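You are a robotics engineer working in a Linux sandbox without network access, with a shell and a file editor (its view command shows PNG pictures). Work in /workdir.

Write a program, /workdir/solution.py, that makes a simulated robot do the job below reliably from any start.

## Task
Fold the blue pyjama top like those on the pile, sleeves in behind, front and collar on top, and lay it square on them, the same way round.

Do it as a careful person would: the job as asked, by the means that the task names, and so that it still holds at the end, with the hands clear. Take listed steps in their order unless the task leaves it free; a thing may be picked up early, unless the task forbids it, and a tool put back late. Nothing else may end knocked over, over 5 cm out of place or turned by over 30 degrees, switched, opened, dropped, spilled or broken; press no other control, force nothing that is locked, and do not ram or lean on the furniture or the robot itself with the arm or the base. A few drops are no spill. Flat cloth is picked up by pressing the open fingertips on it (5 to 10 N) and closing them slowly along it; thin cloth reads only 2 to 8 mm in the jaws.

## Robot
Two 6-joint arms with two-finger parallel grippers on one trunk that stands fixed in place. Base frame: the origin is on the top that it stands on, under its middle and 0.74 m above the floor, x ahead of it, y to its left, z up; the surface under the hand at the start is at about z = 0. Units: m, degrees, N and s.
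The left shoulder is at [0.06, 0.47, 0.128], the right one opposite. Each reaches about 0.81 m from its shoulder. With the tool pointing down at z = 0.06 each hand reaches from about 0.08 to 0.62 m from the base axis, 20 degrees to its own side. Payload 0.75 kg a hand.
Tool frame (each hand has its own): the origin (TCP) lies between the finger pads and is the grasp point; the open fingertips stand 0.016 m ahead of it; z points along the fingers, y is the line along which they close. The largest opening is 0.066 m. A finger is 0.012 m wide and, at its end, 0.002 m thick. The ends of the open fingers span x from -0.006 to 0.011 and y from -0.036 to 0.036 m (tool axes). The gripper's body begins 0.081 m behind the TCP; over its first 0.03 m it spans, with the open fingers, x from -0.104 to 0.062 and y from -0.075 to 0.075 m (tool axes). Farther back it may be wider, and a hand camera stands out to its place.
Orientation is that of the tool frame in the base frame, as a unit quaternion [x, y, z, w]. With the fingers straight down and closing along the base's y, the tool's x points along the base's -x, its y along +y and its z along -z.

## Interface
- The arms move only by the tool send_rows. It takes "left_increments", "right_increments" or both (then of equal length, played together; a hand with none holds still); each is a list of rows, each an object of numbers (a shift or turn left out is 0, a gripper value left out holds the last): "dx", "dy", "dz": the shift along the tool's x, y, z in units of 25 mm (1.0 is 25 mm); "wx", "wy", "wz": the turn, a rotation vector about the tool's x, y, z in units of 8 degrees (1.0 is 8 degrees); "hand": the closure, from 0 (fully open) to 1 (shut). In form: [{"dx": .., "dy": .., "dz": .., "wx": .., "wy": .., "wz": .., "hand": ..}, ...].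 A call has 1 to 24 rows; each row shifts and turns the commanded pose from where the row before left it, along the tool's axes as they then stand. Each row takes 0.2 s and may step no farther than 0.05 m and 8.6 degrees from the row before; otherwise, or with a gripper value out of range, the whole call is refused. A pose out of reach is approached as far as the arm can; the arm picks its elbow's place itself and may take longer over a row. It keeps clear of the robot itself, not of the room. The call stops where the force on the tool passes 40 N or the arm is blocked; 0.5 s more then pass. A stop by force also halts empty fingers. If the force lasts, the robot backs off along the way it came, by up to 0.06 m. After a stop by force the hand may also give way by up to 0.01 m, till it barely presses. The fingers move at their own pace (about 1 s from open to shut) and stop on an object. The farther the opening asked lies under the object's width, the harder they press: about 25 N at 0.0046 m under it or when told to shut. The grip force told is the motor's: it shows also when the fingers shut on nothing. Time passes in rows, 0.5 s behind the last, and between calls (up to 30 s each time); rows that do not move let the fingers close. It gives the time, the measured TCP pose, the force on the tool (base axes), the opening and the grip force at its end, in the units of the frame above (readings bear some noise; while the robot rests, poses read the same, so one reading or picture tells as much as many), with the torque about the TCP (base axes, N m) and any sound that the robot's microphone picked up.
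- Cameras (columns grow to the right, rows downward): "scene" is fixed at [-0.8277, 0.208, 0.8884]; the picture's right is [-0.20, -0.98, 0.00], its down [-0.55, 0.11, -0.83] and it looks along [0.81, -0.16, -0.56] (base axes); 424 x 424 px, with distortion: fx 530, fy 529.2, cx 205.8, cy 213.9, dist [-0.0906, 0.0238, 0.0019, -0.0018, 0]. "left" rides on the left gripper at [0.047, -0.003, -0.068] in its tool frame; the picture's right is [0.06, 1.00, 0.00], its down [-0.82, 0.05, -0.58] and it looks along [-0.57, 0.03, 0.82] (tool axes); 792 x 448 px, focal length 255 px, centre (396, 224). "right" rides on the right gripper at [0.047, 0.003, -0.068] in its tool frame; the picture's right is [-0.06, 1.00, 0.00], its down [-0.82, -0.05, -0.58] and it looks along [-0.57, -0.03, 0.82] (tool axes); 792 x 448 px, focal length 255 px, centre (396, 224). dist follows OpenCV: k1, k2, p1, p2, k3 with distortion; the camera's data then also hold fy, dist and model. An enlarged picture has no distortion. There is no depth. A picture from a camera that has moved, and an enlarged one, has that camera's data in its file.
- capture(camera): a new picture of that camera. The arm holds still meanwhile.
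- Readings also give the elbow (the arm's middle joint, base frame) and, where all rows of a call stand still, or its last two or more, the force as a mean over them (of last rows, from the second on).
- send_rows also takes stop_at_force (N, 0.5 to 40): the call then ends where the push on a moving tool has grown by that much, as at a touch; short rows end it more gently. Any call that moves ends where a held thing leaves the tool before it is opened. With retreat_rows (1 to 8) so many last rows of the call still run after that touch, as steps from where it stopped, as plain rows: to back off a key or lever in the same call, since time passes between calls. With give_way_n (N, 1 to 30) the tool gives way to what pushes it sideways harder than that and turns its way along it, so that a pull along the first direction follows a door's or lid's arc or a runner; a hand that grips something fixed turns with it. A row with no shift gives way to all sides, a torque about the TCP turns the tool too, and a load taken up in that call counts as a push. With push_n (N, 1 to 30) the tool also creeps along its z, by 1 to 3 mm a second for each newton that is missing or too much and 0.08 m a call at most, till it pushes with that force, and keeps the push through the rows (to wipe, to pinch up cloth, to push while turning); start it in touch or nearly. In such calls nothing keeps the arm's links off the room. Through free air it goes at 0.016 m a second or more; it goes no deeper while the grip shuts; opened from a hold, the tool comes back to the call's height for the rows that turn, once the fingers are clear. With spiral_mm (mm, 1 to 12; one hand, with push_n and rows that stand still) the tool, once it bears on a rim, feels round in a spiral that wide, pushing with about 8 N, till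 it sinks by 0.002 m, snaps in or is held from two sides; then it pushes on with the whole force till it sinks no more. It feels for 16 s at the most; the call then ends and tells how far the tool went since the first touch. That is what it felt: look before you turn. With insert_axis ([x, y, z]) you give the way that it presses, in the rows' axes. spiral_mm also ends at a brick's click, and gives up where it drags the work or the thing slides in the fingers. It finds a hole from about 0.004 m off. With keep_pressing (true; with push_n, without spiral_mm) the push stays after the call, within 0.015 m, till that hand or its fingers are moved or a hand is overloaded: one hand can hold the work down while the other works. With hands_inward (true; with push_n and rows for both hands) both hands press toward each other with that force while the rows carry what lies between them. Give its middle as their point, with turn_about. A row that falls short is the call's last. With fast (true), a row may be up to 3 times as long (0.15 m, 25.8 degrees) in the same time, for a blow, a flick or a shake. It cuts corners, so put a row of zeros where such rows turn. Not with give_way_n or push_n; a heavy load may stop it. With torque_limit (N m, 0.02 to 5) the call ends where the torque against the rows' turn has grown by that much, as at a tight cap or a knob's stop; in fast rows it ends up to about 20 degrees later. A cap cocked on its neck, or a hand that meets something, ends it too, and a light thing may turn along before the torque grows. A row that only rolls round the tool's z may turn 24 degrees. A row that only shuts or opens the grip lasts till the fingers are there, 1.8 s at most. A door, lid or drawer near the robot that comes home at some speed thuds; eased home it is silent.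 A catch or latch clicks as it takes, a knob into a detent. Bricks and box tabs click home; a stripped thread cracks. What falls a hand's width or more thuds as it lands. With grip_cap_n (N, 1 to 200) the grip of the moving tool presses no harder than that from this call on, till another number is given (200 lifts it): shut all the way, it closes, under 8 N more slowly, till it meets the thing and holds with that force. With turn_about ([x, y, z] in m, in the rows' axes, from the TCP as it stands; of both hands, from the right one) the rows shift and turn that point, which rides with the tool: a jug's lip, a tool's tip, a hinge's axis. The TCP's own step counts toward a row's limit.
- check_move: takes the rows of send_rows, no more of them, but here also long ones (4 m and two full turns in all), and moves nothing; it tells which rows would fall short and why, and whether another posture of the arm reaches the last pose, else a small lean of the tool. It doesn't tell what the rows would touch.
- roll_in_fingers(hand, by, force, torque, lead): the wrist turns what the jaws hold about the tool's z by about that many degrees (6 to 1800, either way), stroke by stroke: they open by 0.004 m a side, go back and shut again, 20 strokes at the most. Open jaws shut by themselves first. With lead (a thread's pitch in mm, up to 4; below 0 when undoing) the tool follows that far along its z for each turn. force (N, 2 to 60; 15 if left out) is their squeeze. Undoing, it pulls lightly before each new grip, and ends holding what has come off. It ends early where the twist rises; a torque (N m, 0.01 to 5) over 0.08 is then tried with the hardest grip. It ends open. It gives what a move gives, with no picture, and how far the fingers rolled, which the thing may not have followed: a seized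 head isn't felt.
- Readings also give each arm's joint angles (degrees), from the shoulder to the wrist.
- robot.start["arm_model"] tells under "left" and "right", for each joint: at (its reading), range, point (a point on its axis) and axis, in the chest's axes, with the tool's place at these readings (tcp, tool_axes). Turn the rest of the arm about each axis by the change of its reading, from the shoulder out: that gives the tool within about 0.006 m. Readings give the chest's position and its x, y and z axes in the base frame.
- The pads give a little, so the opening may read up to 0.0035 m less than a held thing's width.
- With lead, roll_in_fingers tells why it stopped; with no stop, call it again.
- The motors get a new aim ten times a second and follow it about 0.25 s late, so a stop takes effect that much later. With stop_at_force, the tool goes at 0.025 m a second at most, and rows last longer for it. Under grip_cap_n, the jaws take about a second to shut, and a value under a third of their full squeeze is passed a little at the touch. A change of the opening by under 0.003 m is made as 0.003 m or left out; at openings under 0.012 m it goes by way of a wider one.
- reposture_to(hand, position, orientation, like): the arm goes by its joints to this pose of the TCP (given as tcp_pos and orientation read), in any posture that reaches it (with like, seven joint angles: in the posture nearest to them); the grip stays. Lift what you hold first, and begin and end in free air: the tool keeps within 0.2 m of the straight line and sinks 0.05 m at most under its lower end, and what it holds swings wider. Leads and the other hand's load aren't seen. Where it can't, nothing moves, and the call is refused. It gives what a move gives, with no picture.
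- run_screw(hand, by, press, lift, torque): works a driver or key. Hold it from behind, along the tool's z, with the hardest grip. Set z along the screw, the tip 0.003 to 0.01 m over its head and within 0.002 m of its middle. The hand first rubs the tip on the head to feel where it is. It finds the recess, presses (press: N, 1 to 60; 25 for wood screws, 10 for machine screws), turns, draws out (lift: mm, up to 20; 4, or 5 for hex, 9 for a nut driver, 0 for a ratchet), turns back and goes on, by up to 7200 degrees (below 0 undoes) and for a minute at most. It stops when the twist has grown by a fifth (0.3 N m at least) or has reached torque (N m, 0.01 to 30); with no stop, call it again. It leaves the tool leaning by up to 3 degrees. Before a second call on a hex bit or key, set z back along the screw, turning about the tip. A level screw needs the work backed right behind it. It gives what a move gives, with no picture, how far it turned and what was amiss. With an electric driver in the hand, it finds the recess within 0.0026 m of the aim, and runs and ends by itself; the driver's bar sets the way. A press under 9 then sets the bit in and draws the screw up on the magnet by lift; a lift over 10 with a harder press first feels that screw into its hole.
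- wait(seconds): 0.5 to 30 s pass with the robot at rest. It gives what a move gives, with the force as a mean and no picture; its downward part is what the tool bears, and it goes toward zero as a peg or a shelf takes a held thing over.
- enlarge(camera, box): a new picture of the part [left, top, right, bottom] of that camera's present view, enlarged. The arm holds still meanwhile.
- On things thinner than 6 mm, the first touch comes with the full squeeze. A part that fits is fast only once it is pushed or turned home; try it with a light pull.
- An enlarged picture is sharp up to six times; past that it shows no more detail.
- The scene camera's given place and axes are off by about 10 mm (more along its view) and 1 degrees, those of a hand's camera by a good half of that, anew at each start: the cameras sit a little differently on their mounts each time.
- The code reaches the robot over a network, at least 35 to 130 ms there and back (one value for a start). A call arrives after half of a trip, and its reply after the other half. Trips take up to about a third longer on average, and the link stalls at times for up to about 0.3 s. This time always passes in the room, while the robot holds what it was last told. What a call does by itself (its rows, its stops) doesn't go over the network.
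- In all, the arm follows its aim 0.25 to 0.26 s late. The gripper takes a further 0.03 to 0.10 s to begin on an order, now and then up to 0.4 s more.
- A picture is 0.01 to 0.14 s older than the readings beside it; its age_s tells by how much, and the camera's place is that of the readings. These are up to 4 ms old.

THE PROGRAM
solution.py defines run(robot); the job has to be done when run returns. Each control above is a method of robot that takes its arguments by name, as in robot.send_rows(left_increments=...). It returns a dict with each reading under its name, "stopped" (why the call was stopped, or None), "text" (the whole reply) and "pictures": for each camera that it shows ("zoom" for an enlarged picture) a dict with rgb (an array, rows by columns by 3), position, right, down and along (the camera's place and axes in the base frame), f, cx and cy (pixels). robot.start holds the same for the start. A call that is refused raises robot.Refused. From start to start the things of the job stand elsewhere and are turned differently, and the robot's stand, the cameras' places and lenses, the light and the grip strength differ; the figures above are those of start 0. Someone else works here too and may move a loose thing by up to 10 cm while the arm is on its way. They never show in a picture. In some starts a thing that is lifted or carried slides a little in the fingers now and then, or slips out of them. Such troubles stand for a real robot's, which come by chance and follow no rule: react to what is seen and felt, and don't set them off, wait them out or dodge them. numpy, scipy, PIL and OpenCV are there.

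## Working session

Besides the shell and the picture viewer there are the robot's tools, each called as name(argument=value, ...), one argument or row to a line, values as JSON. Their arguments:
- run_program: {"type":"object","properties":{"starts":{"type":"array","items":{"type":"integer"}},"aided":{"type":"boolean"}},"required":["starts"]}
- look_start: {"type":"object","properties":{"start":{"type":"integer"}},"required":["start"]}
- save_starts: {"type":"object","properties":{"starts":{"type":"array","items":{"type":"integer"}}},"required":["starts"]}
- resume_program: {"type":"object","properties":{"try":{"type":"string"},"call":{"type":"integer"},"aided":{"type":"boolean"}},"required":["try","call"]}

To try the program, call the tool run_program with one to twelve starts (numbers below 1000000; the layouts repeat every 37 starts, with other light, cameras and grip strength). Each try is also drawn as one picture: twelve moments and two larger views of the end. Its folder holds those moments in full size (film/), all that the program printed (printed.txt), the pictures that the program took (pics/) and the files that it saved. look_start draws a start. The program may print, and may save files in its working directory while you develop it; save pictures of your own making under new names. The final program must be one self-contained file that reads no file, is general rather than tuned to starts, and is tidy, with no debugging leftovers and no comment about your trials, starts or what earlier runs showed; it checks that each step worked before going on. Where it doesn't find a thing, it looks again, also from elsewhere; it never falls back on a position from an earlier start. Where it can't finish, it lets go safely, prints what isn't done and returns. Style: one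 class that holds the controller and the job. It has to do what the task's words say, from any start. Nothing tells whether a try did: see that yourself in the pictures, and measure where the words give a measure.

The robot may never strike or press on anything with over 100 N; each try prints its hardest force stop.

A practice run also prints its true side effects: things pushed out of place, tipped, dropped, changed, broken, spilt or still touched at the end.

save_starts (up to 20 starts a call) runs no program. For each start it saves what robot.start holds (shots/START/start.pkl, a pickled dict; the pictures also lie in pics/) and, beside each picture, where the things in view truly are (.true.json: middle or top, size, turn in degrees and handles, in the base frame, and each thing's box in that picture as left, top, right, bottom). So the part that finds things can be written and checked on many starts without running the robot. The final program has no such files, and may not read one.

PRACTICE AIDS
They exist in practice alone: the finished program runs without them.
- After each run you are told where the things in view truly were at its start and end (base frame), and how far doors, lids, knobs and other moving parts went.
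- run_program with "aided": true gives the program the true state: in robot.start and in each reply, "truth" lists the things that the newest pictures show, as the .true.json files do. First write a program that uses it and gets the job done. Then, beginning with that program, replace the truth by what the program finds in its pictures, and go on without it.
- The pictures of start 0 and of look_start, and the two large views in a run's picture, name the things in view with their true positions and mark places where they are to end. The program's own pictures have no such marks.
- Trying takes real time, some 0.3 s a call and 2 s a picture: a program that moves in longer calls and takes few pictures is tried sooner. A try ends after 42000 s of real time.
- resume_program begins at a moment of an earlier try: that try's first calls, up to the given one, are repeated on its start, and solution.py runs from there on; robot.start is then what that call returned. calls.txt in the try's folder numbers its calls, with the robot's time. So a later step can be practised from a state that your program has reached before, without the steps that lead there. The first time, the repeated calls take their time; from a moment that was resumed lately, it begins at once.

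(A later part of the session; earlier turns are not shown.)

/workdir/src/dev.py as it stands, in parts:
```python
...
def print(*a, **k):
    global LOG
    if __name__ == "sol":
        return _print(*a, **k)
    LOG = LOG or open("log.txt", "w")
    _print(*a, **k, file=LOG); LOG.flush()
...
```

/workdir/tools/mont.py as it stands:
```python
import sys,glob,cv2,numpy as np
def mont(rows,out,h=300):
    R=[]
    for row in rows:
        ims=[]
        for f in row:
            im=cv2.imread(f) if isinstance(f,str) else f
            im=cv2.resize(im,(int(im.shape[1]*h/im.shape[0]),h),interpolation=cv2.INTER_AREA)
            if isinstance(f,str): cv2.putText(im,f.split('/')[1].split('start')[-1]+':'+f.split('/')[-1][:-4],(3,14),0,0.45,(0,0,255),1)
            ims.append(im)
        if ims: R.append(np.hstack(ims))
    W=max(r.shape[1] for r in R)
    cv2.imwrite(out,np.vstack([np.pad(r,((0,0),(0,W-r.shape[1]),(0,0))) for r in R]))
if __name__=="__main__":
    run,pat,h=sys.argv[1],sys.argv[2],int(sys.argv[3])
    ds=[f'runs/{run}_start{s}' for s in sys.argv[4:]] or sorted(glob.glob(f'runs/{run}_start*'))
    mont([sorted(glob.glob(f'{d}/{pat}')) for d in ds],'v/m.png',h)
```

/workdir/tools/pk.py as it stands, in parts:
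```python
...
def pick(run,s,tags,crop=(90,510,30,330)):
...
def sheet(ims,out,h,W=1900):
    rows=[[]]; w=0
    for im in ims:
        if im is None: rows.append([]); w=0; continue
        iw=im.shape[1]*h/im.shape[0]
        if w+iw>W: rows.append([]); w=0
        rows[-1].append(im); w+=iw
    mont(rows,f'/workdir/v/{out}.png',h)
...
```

View /workdir/v/m.png

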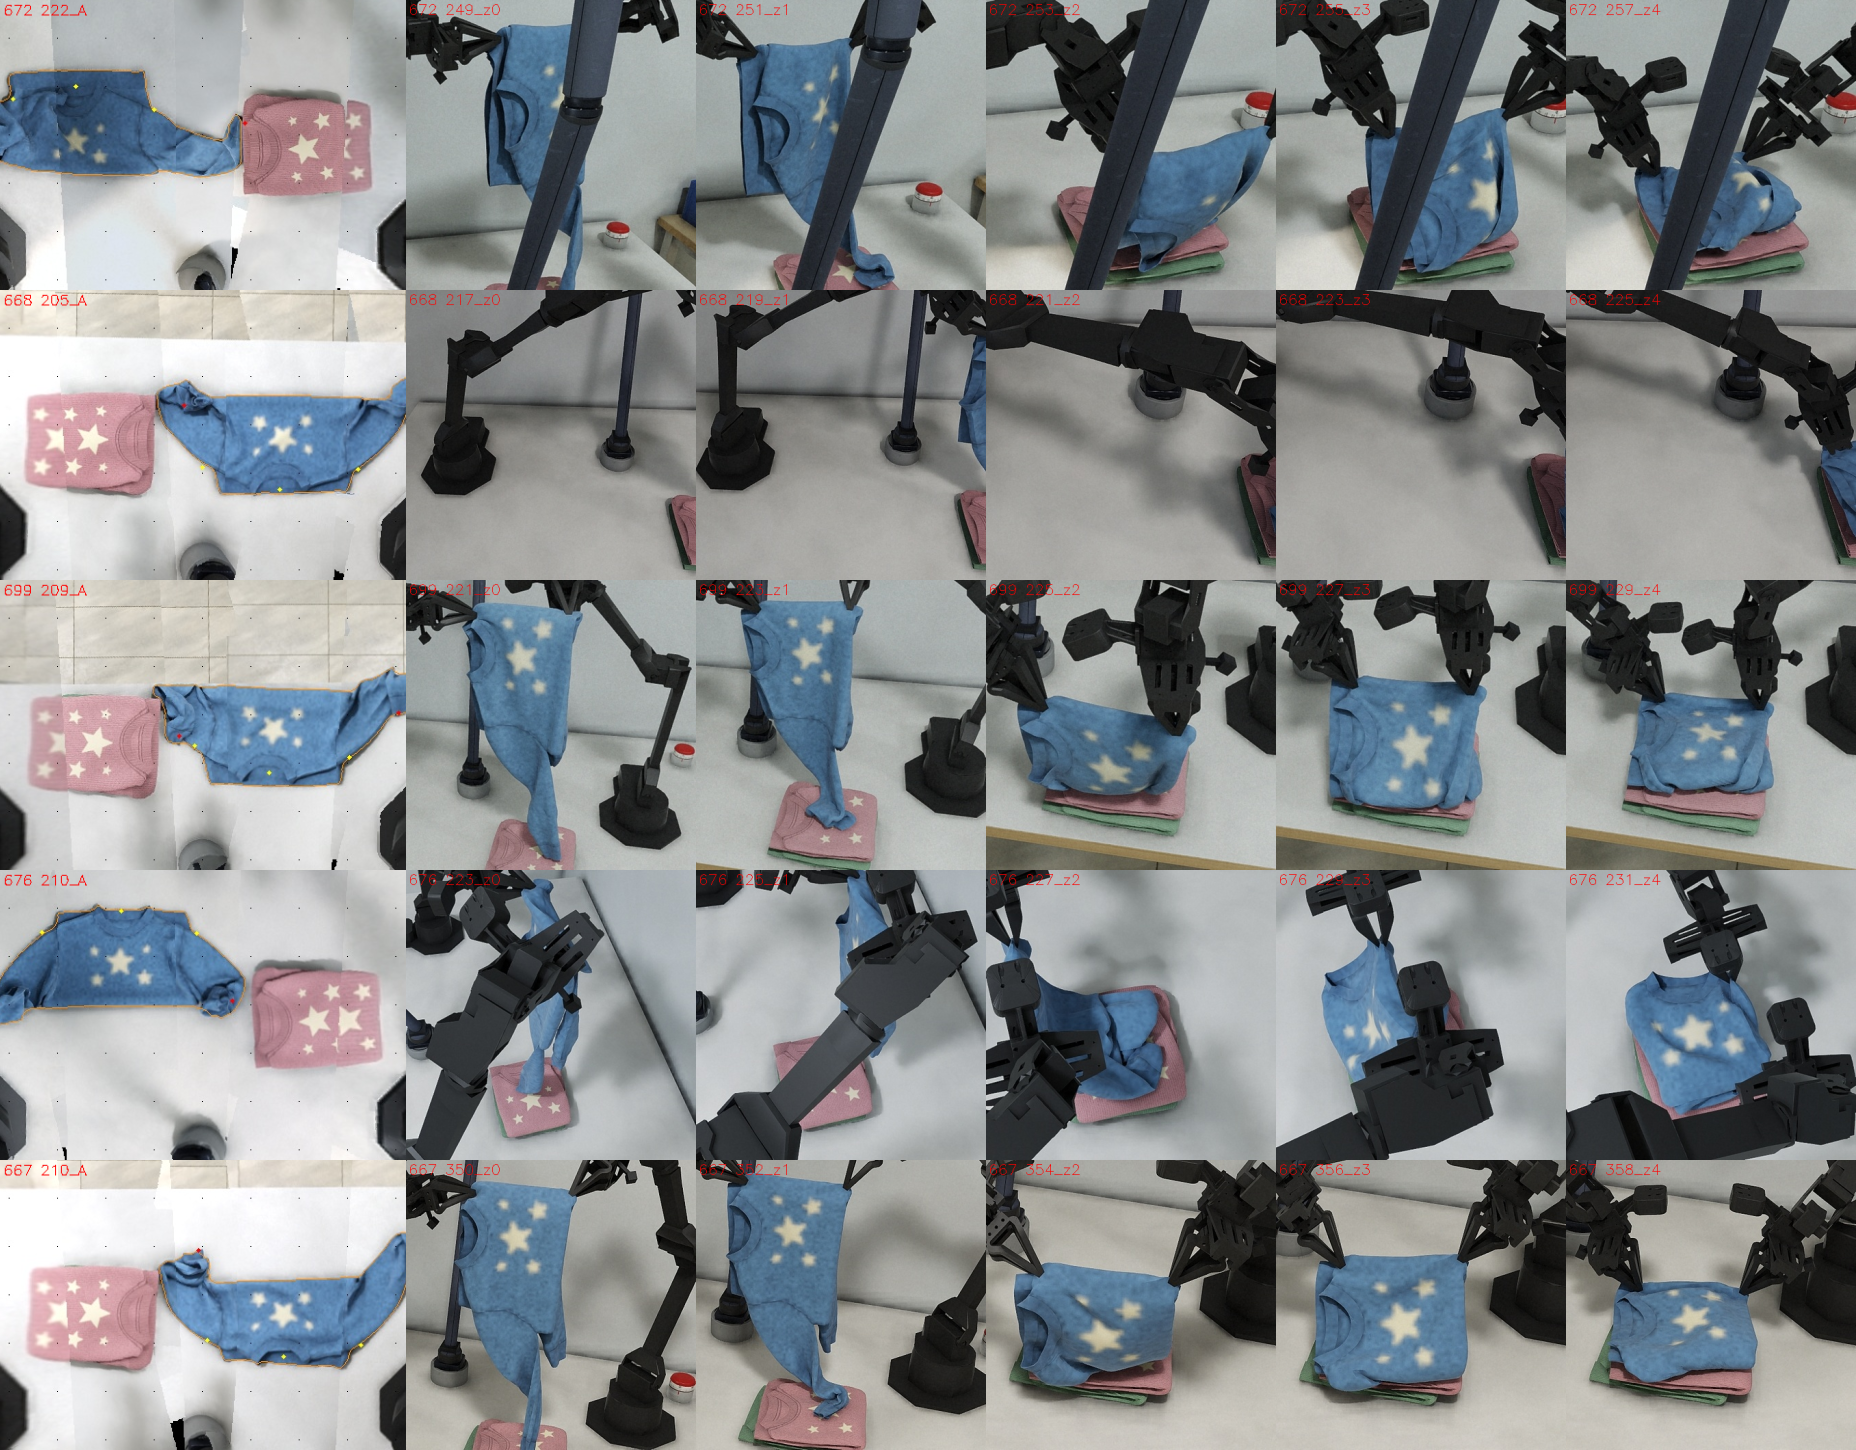

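```bash
cd /workdir && python - <<'E'
import sys,glob,cv2; sys.path.insert(0,'tools')
from pk import pick,sheet
ims=pick('045','672',['L*','A*'])+pick('045','670',['A#0'])+pick('045','667',['L*','A*'])+pick('043','654',['L*','A*'])[:3]+pick('043','654',['L*','A*'])[3:]
sheet(ims,'m',330)
E
grep -hE "^TOP|press #" runs/043_start654/log.txt | sed 's/.*length/L/' | tr -d "',:{}" | tr -s ' \n' ' '
```

```text
 press #86 66 left 15.4 right 16.8 L 0.232 star 0.062 press #109 31 left 3.9 right 2.3 L 0.18 star 0.072 L 0.182 star 0.074 press #234 66 left 4.8 right 7.1 TOP None press #264 66 left 47.4 right 49.9 TOP None press #295 66 left 8.5 right 7.6 L 0.238 star 0.053 press #317 31 left 6.0 right 4.8 L 0.204 star 0.089 press #336 45 left 6.9 right 7.6 
```

View /workdir/v/m.png

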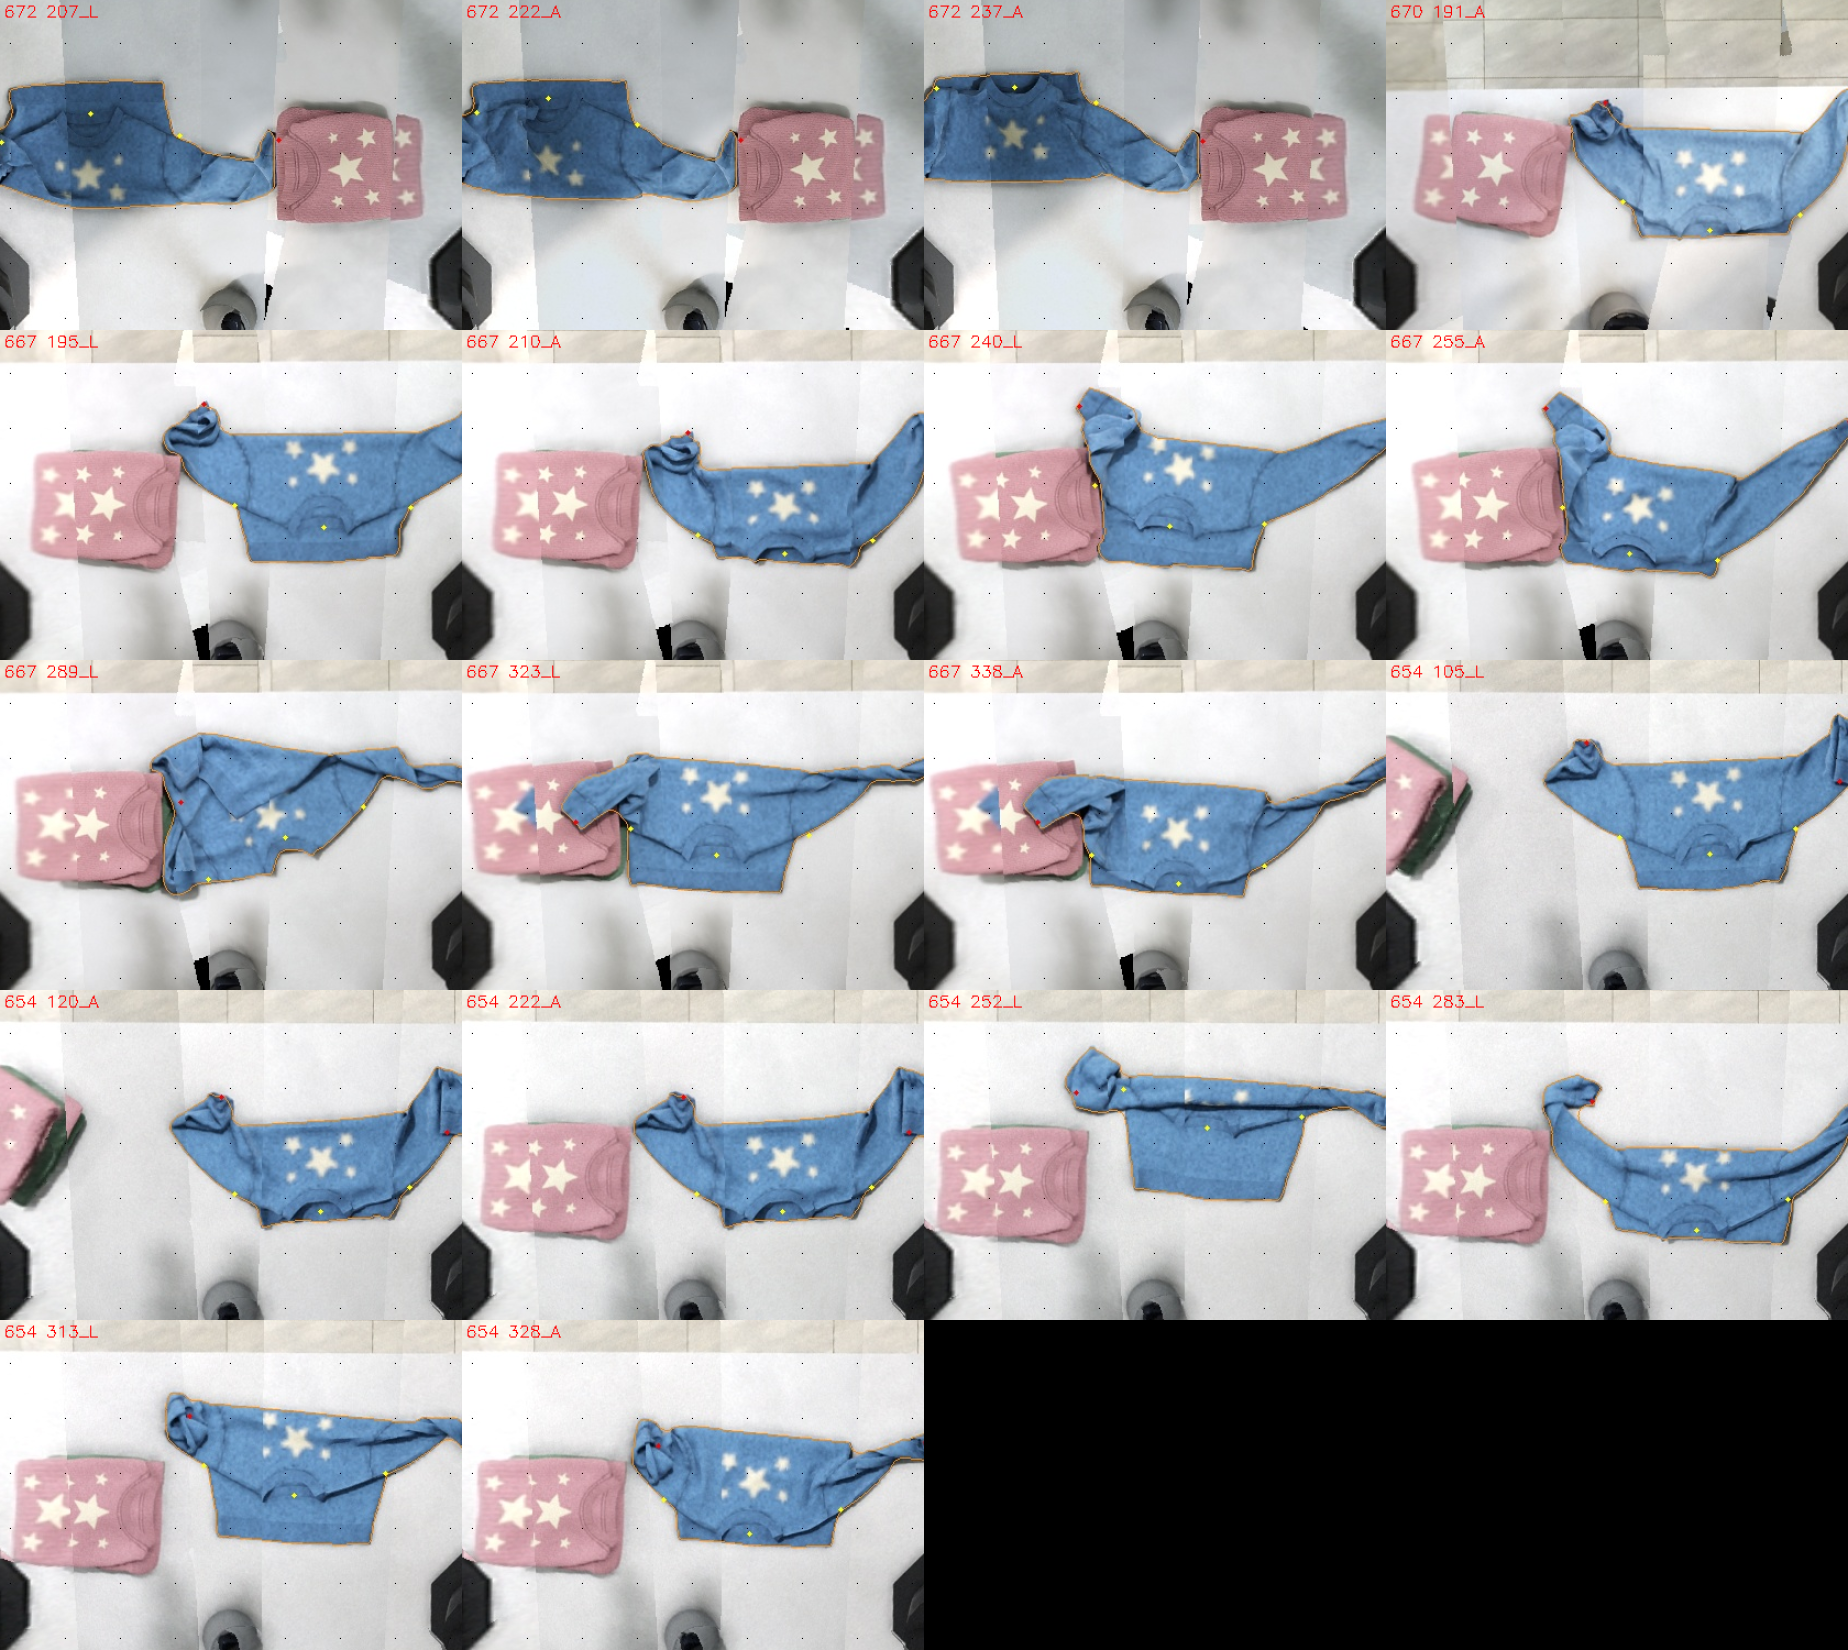

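```bash
cd /workdir && cat tools/al.py tools/cf.py; grep -n "NECK" src_02[578]/a_head.py src_041/a_head.py
```

```text
"""al.py RUNS... : table of align steps."""
import sys,glob,re,ast
for run in sys.argv[1:]:
    for f in sorted(glob.glob(f'/workdir/runs/{run}_start*/log.txt')):
        L=open(f).read().split('\n'); n=int(f.split('start')[1].split('/')[0]); B=n%37 in (0,3,6,10,12,16,18,19,23,24,34,35)
        out=[];last=None
        for l in L:
            if l.startswith('[L]'): out.append('|L')
            if l.startswith('[heap]'): last=None
            if l.startswith('TOP'):
                t=ast.literal_eval(l[4:]); last=t
                out.append(f"[{t['length']*1000:.0f}+{t['star']*1000:.0f}={1000*(t['length']+t['star']):.0f}]" if t else '[None]')
            m=re.match(r"\s+press #\d+ (\d+) (\{.*\})",l)
            if m and last and int(m[1])<44: out.append(m[1]+':'+'/'.join(f"{k[0]}{v}" for k,v in ast.literal_eval(m[2]).items()))
            if l.startswith('FOLD'): break
        print(run,n,'B' if B else 'A',' '.join(out))
"""cf.py RUNS... : table of cuff pinches."""
import sys,glob,re,ast,numpy as np
def vec(s): return np.array(s.split(),float)
for run in sys.argv[1:]:
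    for f in sorted(glob.glob(f'/workdir/runs/{run}_start*/log.txt')):
        L=open(f).read().split('\n'); n=int(f.split('start')[1].split('/')[0]); B=n%37 in (0,3,6,10,12,16,18,19,23,24,34,35)
        i=next((i for i,l in enumerate(L) if l.startswith('[stretch')),None)
        if i is None: continue
        T=lambda l: ast.literal_eval(re.search(r'truth (\[\[.*?\]\])',l)[1])
        H=lambda l: [vec(x) for x in re.findall(r'\| [lr] \[(.*?)\]',l)]
        j=max(k for k in range(i) if L[k].startswith('[heap]'))
        c0=np.array(T(L[j+1])); p=H(L[i-1]); h=H(L[i]); c=np.array(T(L[i+1]))
        o=[0,1] if c[0,1]>c[1,1] else [1,0]
        e=c0[1,:2]-c0[0,:2]; e/=np.linalg.norm(e); R=np.array([e,[-e[1],e[0]]])
        s=''
        for k in (0,1):
            hand=o.index(k); s+=f" cuff{k} {'lr'[hand]} at {(1000*R@(p[hand][:2]-c0[k,:2])).round()} d={1000*np.linalg.norm(c[k]-h[hand]):3.0f}"
        top=next(l for l in L[i:] if l.startswith('TOP')); t=ast.literal_eval(top[4:])
        ev=[('left' if 'left the tool' in l else 'force' if 'force' in l else 'other') for l in L[j:i] if l.strip().startswith('#')]
        print(run,n,'B' if B else 'A',s,'|',(f"y={abs(t['origin'][1])*1000:.0f} {t['length']*1000:.0f}+{t['star']*1000:.0f} ang {np.degrees(np.arctan(t['axes'][1][0]/t['axes'][0][0])):.0f}" if t else None),sum('press' in l for l in L[j:i]),*ev)
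src_025/a_head.py:50:NECK_PINCH, SIDE_PINCH, FOLD_MARGIN = (0.077, 0.088), (0.075, 0.1), 0.018
src_025/a_head.py:54:NECK_OPENINGS, NECK_FORCE, LINE_OPENINGS = (0.031, 0.034, 0.038), 4.0, (0.045, 0.052, 0.06)
src_027/a_head.py:53:NECK_PINCH, SIDE_PINCH, FOLD_MARGIN = (0.077, 0.088), (0.075, 0.1), 0.018
src_027/a_head.py:57:NECK_OPENINGS, NECK_FORCE, LINE_OPENINGS = (0.031, 0.034, 0.038), 4.0, (0.045, 0.052, 0.06)
src_028/a_head.py:53:NECK_PINCH, SIDE_PINCH, FOLD_MARGIN = (0.077, 0.088), (0.075, 0.1), 0.018
src_028/a_head.py:57:NECK_OPENINGS, NECK_FORCE, LINE_OPENINGS = (0.032, 0.035, 0.037), 4.0, (0.045, 0.052, 0.06)
src_041/a_head.py:56:NECK_PINCH, SIDE_PINCH, FOLD_MARGIN = (0.077, 0.088), (0.075, 0.1), 0.018
src_041/a_head.py:60:NECK_OPENINGS, NECK_FORCE, LINE_OPENINGS = (0.031, 0.031, 0.033), 4.0, (0.045, 0.052, 0.06)
```

```bash
cd /workdir && cat > tools/al2.py <<'E'
"""al2.py RUNS: first neck pinch after each L: hands relative to the true neck, and the outcome"""
import sys,glob,re,ast,numpy as np
vec=lambda s:np.array(s.split(),float)
R=[]
for run in sys.argv[1:]:
    for f in sorted(glob.glob(f'/workdir/runs/{run}_start*/log.txt')):
        L=open(f).read().split('\n'); n=int(f.split('start')[1].split('/')[0]); B=n%37 in (0,3,6,10,12,16,18,19,23,24,34,35)
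        for i,l in enumerate(L):
            if not l.startswith('[L]') or 'truth' not in L[i+1] or not L[i+2].startswith('TOP {'): continue
            t=ast.literal_eval(L[i+2][4:]); m=re.search(r'truth (\[\[.*?\]\]) (\[.*?\])',L[i+1]); c=np.array(ast.literal_eval(m[1])); neck=np.array(ast.literal_eval(m[2]))
            j=next((j for j in range(i+3,len(L)) if L[j].startswith(('[pinch','[heap','[A]','[L]'))),None)
            if j is None or not L[j].startswith('[pinch'): continue
            pr=[re.match(r"\s+press #\d+ (\d+) (\{.*\})",x) for x in L[i:j]]; pr=[p for p in pr if p]
            if not pr or int(pr[0][1])>44: continue
            H=[vec(x) for x in re.findall(r'\| [lr] \[(.*?)\]',L[j])]; F=[ast.literal_eval(x)[2] for x in re.findall(r'F(\[.*?\])',L[j])]; g=re.findall(r' g([\d.]+)',L[j])
            k=next((k for k in range(j,len(L)) if L[k].startswith('TOP')),None)
            if k is None: continue
            t2=ast.literal_eval(L[k][4:]); A=np.array(t['axes']); rel=[((h[:2]-neck[:2])@A*1000).round().astype(int) for h in H]
            star=(np.array(t['origin'])+t['star']*A[:,0]-neck[:2])@A*1000
            s0=t['length']+t['star']; d=None if not t2 else round(1000*(t2['length']+t2['star']-s0))
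            hem=None if not t2 else round(1000*((np.array(t2['origin'])+t2['length']*np.array(t2['axes'])[:,0]-np.array(t['origin']))@A[:,0]-t['length']))
            R.append((d if d is not None else -99,f"{run} {n} {'B' if B else 'A'} op {[int(p[1]) for p in pr]} l{rel[0]} r{rel[1]} star{star.round()} z {H[0][2]:.3f} {H[1][2]:.3f} F{F} g{g} L {1000*t['length']:.0f}+{1000*t['star']:.0f} d {d} hem {hem} star2 {t2 and round(1000*t2['star'])}"))
for d,s in sorted(R): print(s.replace("'",""))
E
python tools/al2.py 022 024 025 027 028 043 045
```

```text
027 240 B op [36] l[-35  90] r[-38 -86] star[-112.    6.] z 0.017 0.022 F[7.0, 7.4] g[3.2, 4.9] L 232+61 d None hem None star2 None
028 257 B op [32, 35] l[-28  85] r[-23 -93] star[-99.  -2.] z 0.020 0.023 F[8.4, 7.8] g[3.5, 3.5] L 234+61 d None hem None star2 None
045 667 A op [31] l[-30 -86] r[-30  96] star[-106.    4.] z 0.022 0.022 F[6.6, 7.4] g[5.1, 3.6] L 230+54 d None hem None star2 None
045 667 A op [31] l[-34 -92] r[-33  91] star[-110.   -1.] z 0.022 0.022 F[5.8, 6.5] g[4.2, 6.9] L 232+61 d None hem None star2 None
043 654 A op [31] l[-30 -90] r[-29  87] star[-106.    3.] z 0.021 0.020 F[6.8, 8.4] g[3.9, 2.3] L 232+62 d -42 hem 2 star2 72
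028 238 B op [32] l[-32  86] r[-32 -90] star[-110.    2.] z 0.019 0.020 F[7.9, 6.2] g[4.8, 5.6] L 232+61 d -16 hem 6 star2 85
028 228 B op [32] l[-36  91] r[-37 -89] star[-113.    4.] z 0.023 0.023 F[7.7, 7.1] g[3.4, 5.9] L 230+53 d -15 hem 5 star2 72
022 238 B op [31] l[-31  89] r[-30 -85] star[-109.    3.] z 0.019 0.022 F[7.3, 8.5] g[6.7, 3.2] L 236+62 d -13 hem -2 star2 89
027 225 B op [31] l[-33  94] r[-32 -84] star[-108.    6.] z 0.019 0.022 F[6.5, 5.5] g[3.1, 1.9] L 236+62 d -13 hem -2 star2 89
024 225 B op [31, 34] l[-36  93] r[-27 -84] star[-108.    5.] z 0.019 0.023 F[7.4, 6.5] g[2.4, 2.4] L 232+61 d -12 hem -2 star2 83
028 241 B op [32] l[-36  92] r[-40 -87] star[-112.    5.] z 0.017 0.023 F[7.7, 7.9] g[3.6, 5.5] L 234+62 d -12 hem 2 star2 92
028 246 B op [32] l[-30  93] r[-33 -87] star[-108.    6.] z 0.019 0.022 F[6.8, 6.0] g[4.7, 3.2] L 236+61 d -12 hem 0 star2 89
045 670 A op [31] l[-32 -96] r[-29  90] star[-106.   -1.] z 0.021 0.021 F[6.8, 7.6] g[3.2, 8.3] L 228+63 d -12 hem 6 star2 85
025 238 B op [31] l[-32  87] r[-30 -86] star[-110.    1.] z 0.019 0.021 F[7.5, 6.1] g[4.8, 3.0] L 232+62 d -10 hem 0 star2 88
027 246 B op [31] l[-28  93] r[-32 -87] star[-107.    6.] z 0.019 0.020 F[5.7, 7.0] g[3.5, 4.7] L 236+63 d -10 hem 2 star2 89
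043 641 B op [31] l[-34  87] r[-35 -89] star[-111.    4.] z 0.021 0.024 F[1.9, 0.0] g[3.2, 4.0] L 234+60 d -10 hem 0 star2 90
043 662 A op [31] l[-31 -93] r[-27  92] star[-104.    1.] z 0.025 0.021 F[6.9, 8.8] g[3.1, 3.6] L 234+61 d -10 hem 4 star2 89
022 227 A op [31] l[-43 -92] r[-41  87] star[-118.   -1.] z 0.022 0.022 F[5.6, 7.5] g[3.5, 4.1] L 234+63 d -9 hem 2 star2 90
024 263 A op [31] l[-31 -89] r[-32  87] star[-107.   -1.] z 0.022 0.022 F[5.8, 7.1] g[3.5, 3.8] L 234+61 d -9 hem 2 star2 90
027 226 A op [36] l[-33 -92] r[-33  90] star[-108.   -0.] z 0.021 0.021 F[7.3, 6.2] g[4.1, 3.8] L 236+62 d -9 hem 6 star2 91
027 269 B op [31] l[-32  88] r[-32 -96] star[-108.    1.] z 0.020 0.023 F[6.5, 6.5] g[5.4, 6.4] L 234+60 d -9 hem 0 star2 89
028 232 B op [32] l[-37  88] r[-37 -94] star[-111.   -1.] z 0.020 0.022 F[6.8, 6.6] g[7.1, 3.6] L 236+62 d -9 hem 2 star2 91
028 256 B op [32] l[-36  91] r[-34 -92] star[-110.    3.] z 0.019 0.024 F[6.5, 7.9] g[4.6, 4.2] L 234+63 d -9 hem 4 star2 92
043 629 B op [31] l[-22  83] r[-27 -93] star[-98.  -0.] z 0.021 0.022 F[7.2, 7.4] g[6.9, 3.9] L 234+61 d -9 hem 0 star2 92
045 676 B op [31] l[-35  86] r[-36 -94] star[-112.   -0.] z 0.020 0.021 F[6.7, 4.5] g[3.8, 3.5] L 236+61 d -9 hem 2 star2 90
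045 682 B op [31] l[-34  86] r[-33 -93] star[-110.   -0.] z 0.019 0.021 F[7.5, 6.0] g[3.0, 2.2] L 234+61 d -9 hem 2 star2 88
022 226 A op [31] l[-32 -88] r[-33  88] star[-108.   -2.] z 0.023 0.021 F[7.0, 7.8] g[4.6, 4.9] L 236+62 d -8 hem 4 star2 90
022 233 A op [31] l[-32 -85] r[-31  92] star[-108.    7.] z 0.023 0.020 F[6.9, 8.0] g[4.8, 4.0] L 236+63 d -8 hem 2 star2 91
024 223 A op [31] l[-30 -87] r[-30  89] star[-106.    0.] z 0.023 0.022 F[5.9, 8.3] g[3.1, 2.9] L 236+64 d -8 hem 2 star2 92
025 240 B op [31, 34] l[-41  93] r[-39 -82] star[-113.    6.] z 0.017 0.022 F[8.5, 6.8] g[2.0, 3.5] L 230+62 d -8 hem 2 star2 84
027 232 B op [36] l[-36  86] r[-37 -88] star[-112.    0.] z 0.020 0.023 F[6.2, 6.8] g[3.2, 4.0] L 236+62 d -8 hem 4 star2 90
028 240 B op [32] l[-37  91] r[-41 -88] star[-113.    5.] z 0.017 0.022 F[8.9, 6.3] g[7.8, 6.7] L 230+63 d -8 hem 4 star2 89
043 631 A op [31] l[-40 -86] r[-35  90] star[-112.    7.] z 0.024 0.019 F[7.6, 8.5] g[3.6, 6.5] L 234+59 d -8 hem 2 star2 89
043 639 B op [31] l[-36  86] r[-38 -93] star[-111.    2.] z 0.020 0.024 F[7.7, 7.8] g[2.3, 4.0] L 236+63 d -8 hem 2 star2 91
043 664 B op [31] l[-26  83] r[-25 -98] star[-102.   -3.] z 0.020 0.021 F[7.4, 7.1] g[2.3, 3.6] L 234+62 d -8 hem 0 star2 90
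022 231 A op [31] l[-38 -92] r[-35  84] star[-111.   -2.] z 0.021 0.019 F[6.5, 6.3] g[5.6, 4.6] L 232+65 d -7 hem 2 star2 88
024 226 A op [31] l[-30 -92] r[-30  86] star[-105.   -3.] z 0.022 0.024 F[6.6, 7.2] g[4.3, 1.9] L 234+64 d -7 hem 0 star2 91
024 227 A op [31] l[-42 -94] r[-41  85] star[-118.   -3.] z 0.022 0.021 F[7.4, 7.6] g[6.4, 4.9] L 236+64 d -7 hem 2 star2 89
024 231 A op [31] l[-35 -91] r[-34  86] star[-110.   -3.] z 0.022 0.020 F[6.7, 7.0] g[5.5, 7.4] L 228+63 d -7 hem 2 star2 90
024 232 B op [31] l[-35  88] r[-34 -83] star[-111.    3.] z 0.020 0.023 F[6.8, 6.1] g[5.3, 3.8] L 234+62 d -7 hem -4 star2 89
024 260 A op [31] l[-34 -89] r[-35  87] star[-110.    2.] z 0.022 0.021 F[5.8, 6.9] g[2.0, 2.0] L 236+62 d -7 hem 0 star2 91
025 227 A op [31] l[-42 -92] r[-41  84] star[-117.   -3.] z 0.022 0.020 F[5.8, 6.2] g[7.5, 6.7] L 236+64 d -7 hem 6 star2 91
025 232 B op [31] l[-34  89] r[-35 -85] star[-111.    2.] z 0.020 0.023 F[8.2, 6.1] g[2.3, 2.1] L 236+61 d -7 hem 0 star2 90
025 246 B op [31] l[-30  92] r[-29 -82] star[-107.    6.] z 0.019 0.022 F[7.4, 5.5] g[5.5, 4.0] L 236+63 d -7 hem 2 star2 88
027 238 B op [36] l[-33  89] r[-33 -91] star[-110.    1.] z 0.019 0.022 F[7.5, 8.3] g[4.6, 4.2] L 232+59 d -7 hem 6 star2 88
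045 671 A op [31, 31] l[-42 -93] r[-50  83] star[-118.   -1.] z 0.023 0.021 F[0.0, 6.6] g[4.3, 5.5] L 232+65 d -7 hem 2 star2 90
022 232 B op [31] l[-35  89] r[-31 -87] star[-111.    2.] z 0.020 0.024 F[7.0, 7.4] g[4.8, 5.7] L 234+60 d -6 hem 2 star2 88
022 235 A op [31] l[-29 -84] r[-31  91] star[-106.    5.] z 0.022 0.019 F[6.3, 6.8] g[4.6, 4.5] L 232+65 d -6 hem 6 star2 89
025 255 A op [31] l[-25 -86] r[-27  92] star[-101.    2.] z 0.024 0.021 F[6.9, 7.2] g[6.9, 3.5] L 232+64 d -6 hem 10 star2 90
025 263 A op [31] l[-31 -88] r[-32  90] star[-107.    1.] z 0.021 0.022 F[6.1, 6.8] g[3.5, 3.8] L 232+60 d -6 hem 8 star2 86
027 227 A op [36] l[-44 -95] r[-41  83] star[-118.   -2.] z 0.023 0.020 F[7.0, 7.8] g[3.2, 3.8] L 236+63 d -6 hem 6 star2 91
027 263 A op [31] l[-32 -93] r[-31  91] star[-107.   -0.] z 0.024 0.022 F[6.6, 6.0] g[3.0, 6.6] L 232+60 d -6 hem 6 star2 88
043 653 B op [31] l[-28  88] r[-31 -90] star[-105.    4.] z 0.019 0.021 F[7.0, 7.0] g[2.3, 2.3] L 230+62 d -6 hem 6 star2 90
045 685 B op [31] l[-33  90] r[-35 -89] star[-110.    5.] z 0.016 0.023 F[7.1, 5.5] g[7.3, 4.2] L 230+60 d -6 hem 2 star2 90
024 262 B op [31, 34] l[-38  97] r[-32 -81] star[-110.    6.] z 0.019 0.025 F[7.1, 7.0] g[2.2, 2.9] L 234+60 d -5 hem 0 star2 89
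027 223 A op [31] l[-29 -92] r[-30  85] star[-106.   -0.] z 0.022 0.021 F[7.0, 6.7] g[2.2, 5.0] L 236+63 d -5 hem 6 star2 90
027 231 A op [31] l[-37 -93] r[-36  85] star[-112.   -1.] z 0.022 0.019 F[7.5, 6.8] g[5.5, 5.7] L 234+62 d -5 hem 2 star2 61
043 647 B op [31] l[-34  90] r[-33 -90] star[-109.    5.] z 0.017 0.023 F[6.6, 5.6] g[7.2, 3.0] L 230+63 d -5 hem 4 star2 92
045 667 A op [31] l[ -32 -100] r[-32  85] star[-108.   -8.] z 0.022 0.022 F[7.2, 7.0] g[6.6, 5.7] L 236+62 d -5 hem 4 star2 91
045 669 B op [31] l[-30  91] r[-33 -91] star[-107.    4.] z 0.020 0.024 F[6.8, 6.8] g[6.1, 4.1] L 232+58 d -5 hem 2 star2 89
024 238 B op [31] l[-32  86] r[-30 -87] star[-109.    1.] z 0.020 0.021 F[7.3, 7.3] g[6.7, 2.9] L 232+62 d -4 hem -2 star2 90
025 225 B op [31, 34] l[-32  93] r[-29 -82] star[-107.    6.] z 0.020 0.025 F[8.6, 7.8] g[1.9, 2.4] L 230+61 d -4 hem 2 star2 89
028 223 A op [32] l[-34 -94] r[-30  83] star[-108.   -2.] z 0.022 0.020 F[6.7, 6.9] g[3.9, 5.0] L 234+65 d -4 hem 4 star2 91
028 225 B op [32] l[-32  93] r[-29 -85] star[-107.    5.] z 0.019 0.023 F[7.3, 7.4] g[4.8, 2.9] L 234+60 d -4 hem 2 star2 90
045 668 A op [31] l[-41 -88] r[-38  96] star[-114.    5.] z 0.025 0.020 F[6.8, 7.5] g[3.4, 5.2] L 232+63 d -4 hem 4 star2 89
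045 675 A op [31] l[-35 -93] r[-35  90] star[-112.   -1.] z 0.021 0.020 F[6.7, 6.7] g[2.1, 5.5] L 232+62 d -4 hem 6 star2 88
022 223 A op [31] l[-31 -91] r[-31  82] star[-107.   -1.] z 0.022 0.021 F[6.5, 6.2] g[3.5, 3.9] L 234+62 d -3 hem 4 star2 91
025 226 A op [31, 34] l[-30 -88] r[-41  85] star[-106.   -0.] z 0.023 0.021 F[8.2, 6.9] g[3.0, 6.7] L 236+62 d -3 hem 4 star2 91
025 269 B op [31] l[-32  85] r[-32 -88] star[-109.   -0.] z 0.020 0.023 F[6.5, 11.7] g[4.5, 3.5] L 236+61 d -3 hem 2 star2 90
028 231 A op [32] l[-35 -97] r[-32  85] star[-109.   -5.] z 0.020 0.020 F[8.2, 7.6] g[5.0, 7.8] L 230+63 d -3 hem 4 star2 88
043 640 A op [31] l[-29 -87] r[-30  90] star[-106.    5.] z 0.024 0.020 F[8.0, 7.6] g[7.1, 5.3] L 234+64 d -3 hem 6 star2 89
043 651 A op [31] l[-38 -89] r[-36  87] star[-112.    4.] z 0.023 0.021 F[6.5, 6.8] g[3.4, 3.7] L 232+63 d -3 hem 6 star2 88
022 225 B op [31, 34] l[-33  95] r[-29 -86] star[-108.    5.] z 0.019 0.025 F[5.9, 7.0] g[6.2, 2.9] L 232+60 d -2 hem 0 star2 88
022 245 B op [31] l[-27  85] r[-26 -89] star[-104.   -3.] z 0.020 0.023 F[6.7, 7.0] g[2.7, 6.1] L 230+62 d -2 hem 5 star2 64
024 264 A op [31] l[-42 -92] r[-40  87] star[-117.   -2.] z 0.022 0.023 F[5.9, 8.0] g[4.8, 2.0] L 234+63 d -2 hem 2 star2 91
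025 223 A op [31] l[-33 -93] r[-32  90] star[-107.   -1.] z 0.022 0.022 F[6.4, 5.9] g[4.3, 5.5] L 236+62 d -2 hem 4 star2 92
043 642 A op [31] l[-32 -89] r[-32  89] star[-108.    4.] z 0.022 0.019 F[7.2, 7.9] g[3.8, 6.1] L 228+65 d -1 hem 4 star2 92
045 684 B op [31] l[-34  92] r[-39 -89] star[-111.    5.] z 0.017 0.022 F[7.0, 7.1] g[3.2, 4.9] L 232+59 d -1 hem 4 star2 90
027 255 A op [36] l[-19 -87] r[-15  97] star[-90.   6.] z 0.023 0.021 F[6.8, 6.4] g[4.0, 3.0] L 222+68 d 0 hem 8 star2 88
045 699 A op [31] l[-19 -91] r[-16  92] star[-93.   2.] z 0.023 0.021 F[7.3, 7.2] g[4.6, 3.9] L 220+65 d 1 hem 6 star2 86
043 654 A op [31] l[-25 -96] r[-24  88] star[-99.  -4.] z 0.020 0.021 F[6.5, 7.2] g[6.0, 4.8] L 238+53 d 2 hem 4 star2 89
045 672 B op [31] l[-40  85] r[-36 -97] star[-114.   -1.] z 0.020 0.024 F[8.6, 4.7] g[4.8, 5.7] L 226+55 d 2 hem 2 star2 69
022 247 A op [31] l[-21 -85] r[-22  86] star[-97.   2.] z 0.021 0.020 F[7.6, 6.5] g[2.7, 3.8] L 226+66 d 4 hem 6 star2 88
025 231 A op [31] l[-32 -93] r[-32  86] star[-108.   -2.] z 0.022 0.021 F[7.0, 7.1] g[3.5, 2.1] L 222+68 d 5 hem 6 star2 89
022 255 A op [31] l[-20 -84] r[-22  93] star[-97.   3.] z 0.023 0.021 F[6.3, 7.1] g[3.1, 3.2] L 212+57 d 11 hem 12 star2 82
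028 255 A op [32] l[-27 -84] r[-26 100] star[-102.    7.] z 0.023 0.021 F[6.8, 7.0] g[3.4, 5.0] L 222+58 d 13 hem 6 star2 91
024 255 A op [31, 34, 38] l[-28 -84] r[-45  98] star[-102.    4.] z 0.023 0.021 F[7.4, 7.9] g[4.4, 1.8] L 214+56 d 23 hem 12 star2 91
```

```bash
cd /workdir && python - <<'E'
import sys,glob,cv2; sys.path.insert(0,'tools')
from pk import sheet
ims=[]
for run in ('025','027','028'):
    for d in sorted(glob.glob(f'runs/{run}_start*')):
        fs=sorted(glob.glob(d+'/s*_end.jpg'))
        if not fs: continue
        im=cv2.imread(fs[0])[20:320,20:320].copy(); s=int(d.split('start')[1]); cv2.putText(im,f"{run} {s} {'B' if s%37 in (0,3,6,10,12,16,18,19,23,24,34,35) else 'A'}",(3,16),0,0.6,(0,0,255),2); ims.append(im)
    ims.append(None)
sheet(ims,'m',235)
E
grep -A6 "^HANG" src_028/a_head.py
```

```text
HANG = [(-0.008, 0.1, 0.49, 0.0, 0.0), (0.007, 0.06, 0.535, 0.0, 0.0)]
PLEATS = [[(0.017, 0.06, 0.5, 0.0, 0.0), (0.072, 0.06, 0.41, 0.0, 0.0)],
          [(0.01, 0.045, 0.32, 0.005, -0.005), (-0.05, 0.032, 0.27, 0.01, -0.01), (-0.142, 0.012, 0.207, 0.01, -0.016)],
          [(-0.108, 0.01, 0.195, 0.01, -0.013), (-0.03, 0.006, 0.168, 0.007, -0.005)],
          [(0.037, 0.004, 0.11, 0.003, 0.002), (0.068, 0.003, 0.06, 0.0, 0.004), (0.075, 0.003, 0.042, 0.0, 0.004)]]
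SIDE_LEAN, SWEEP = 35, 0.015
```

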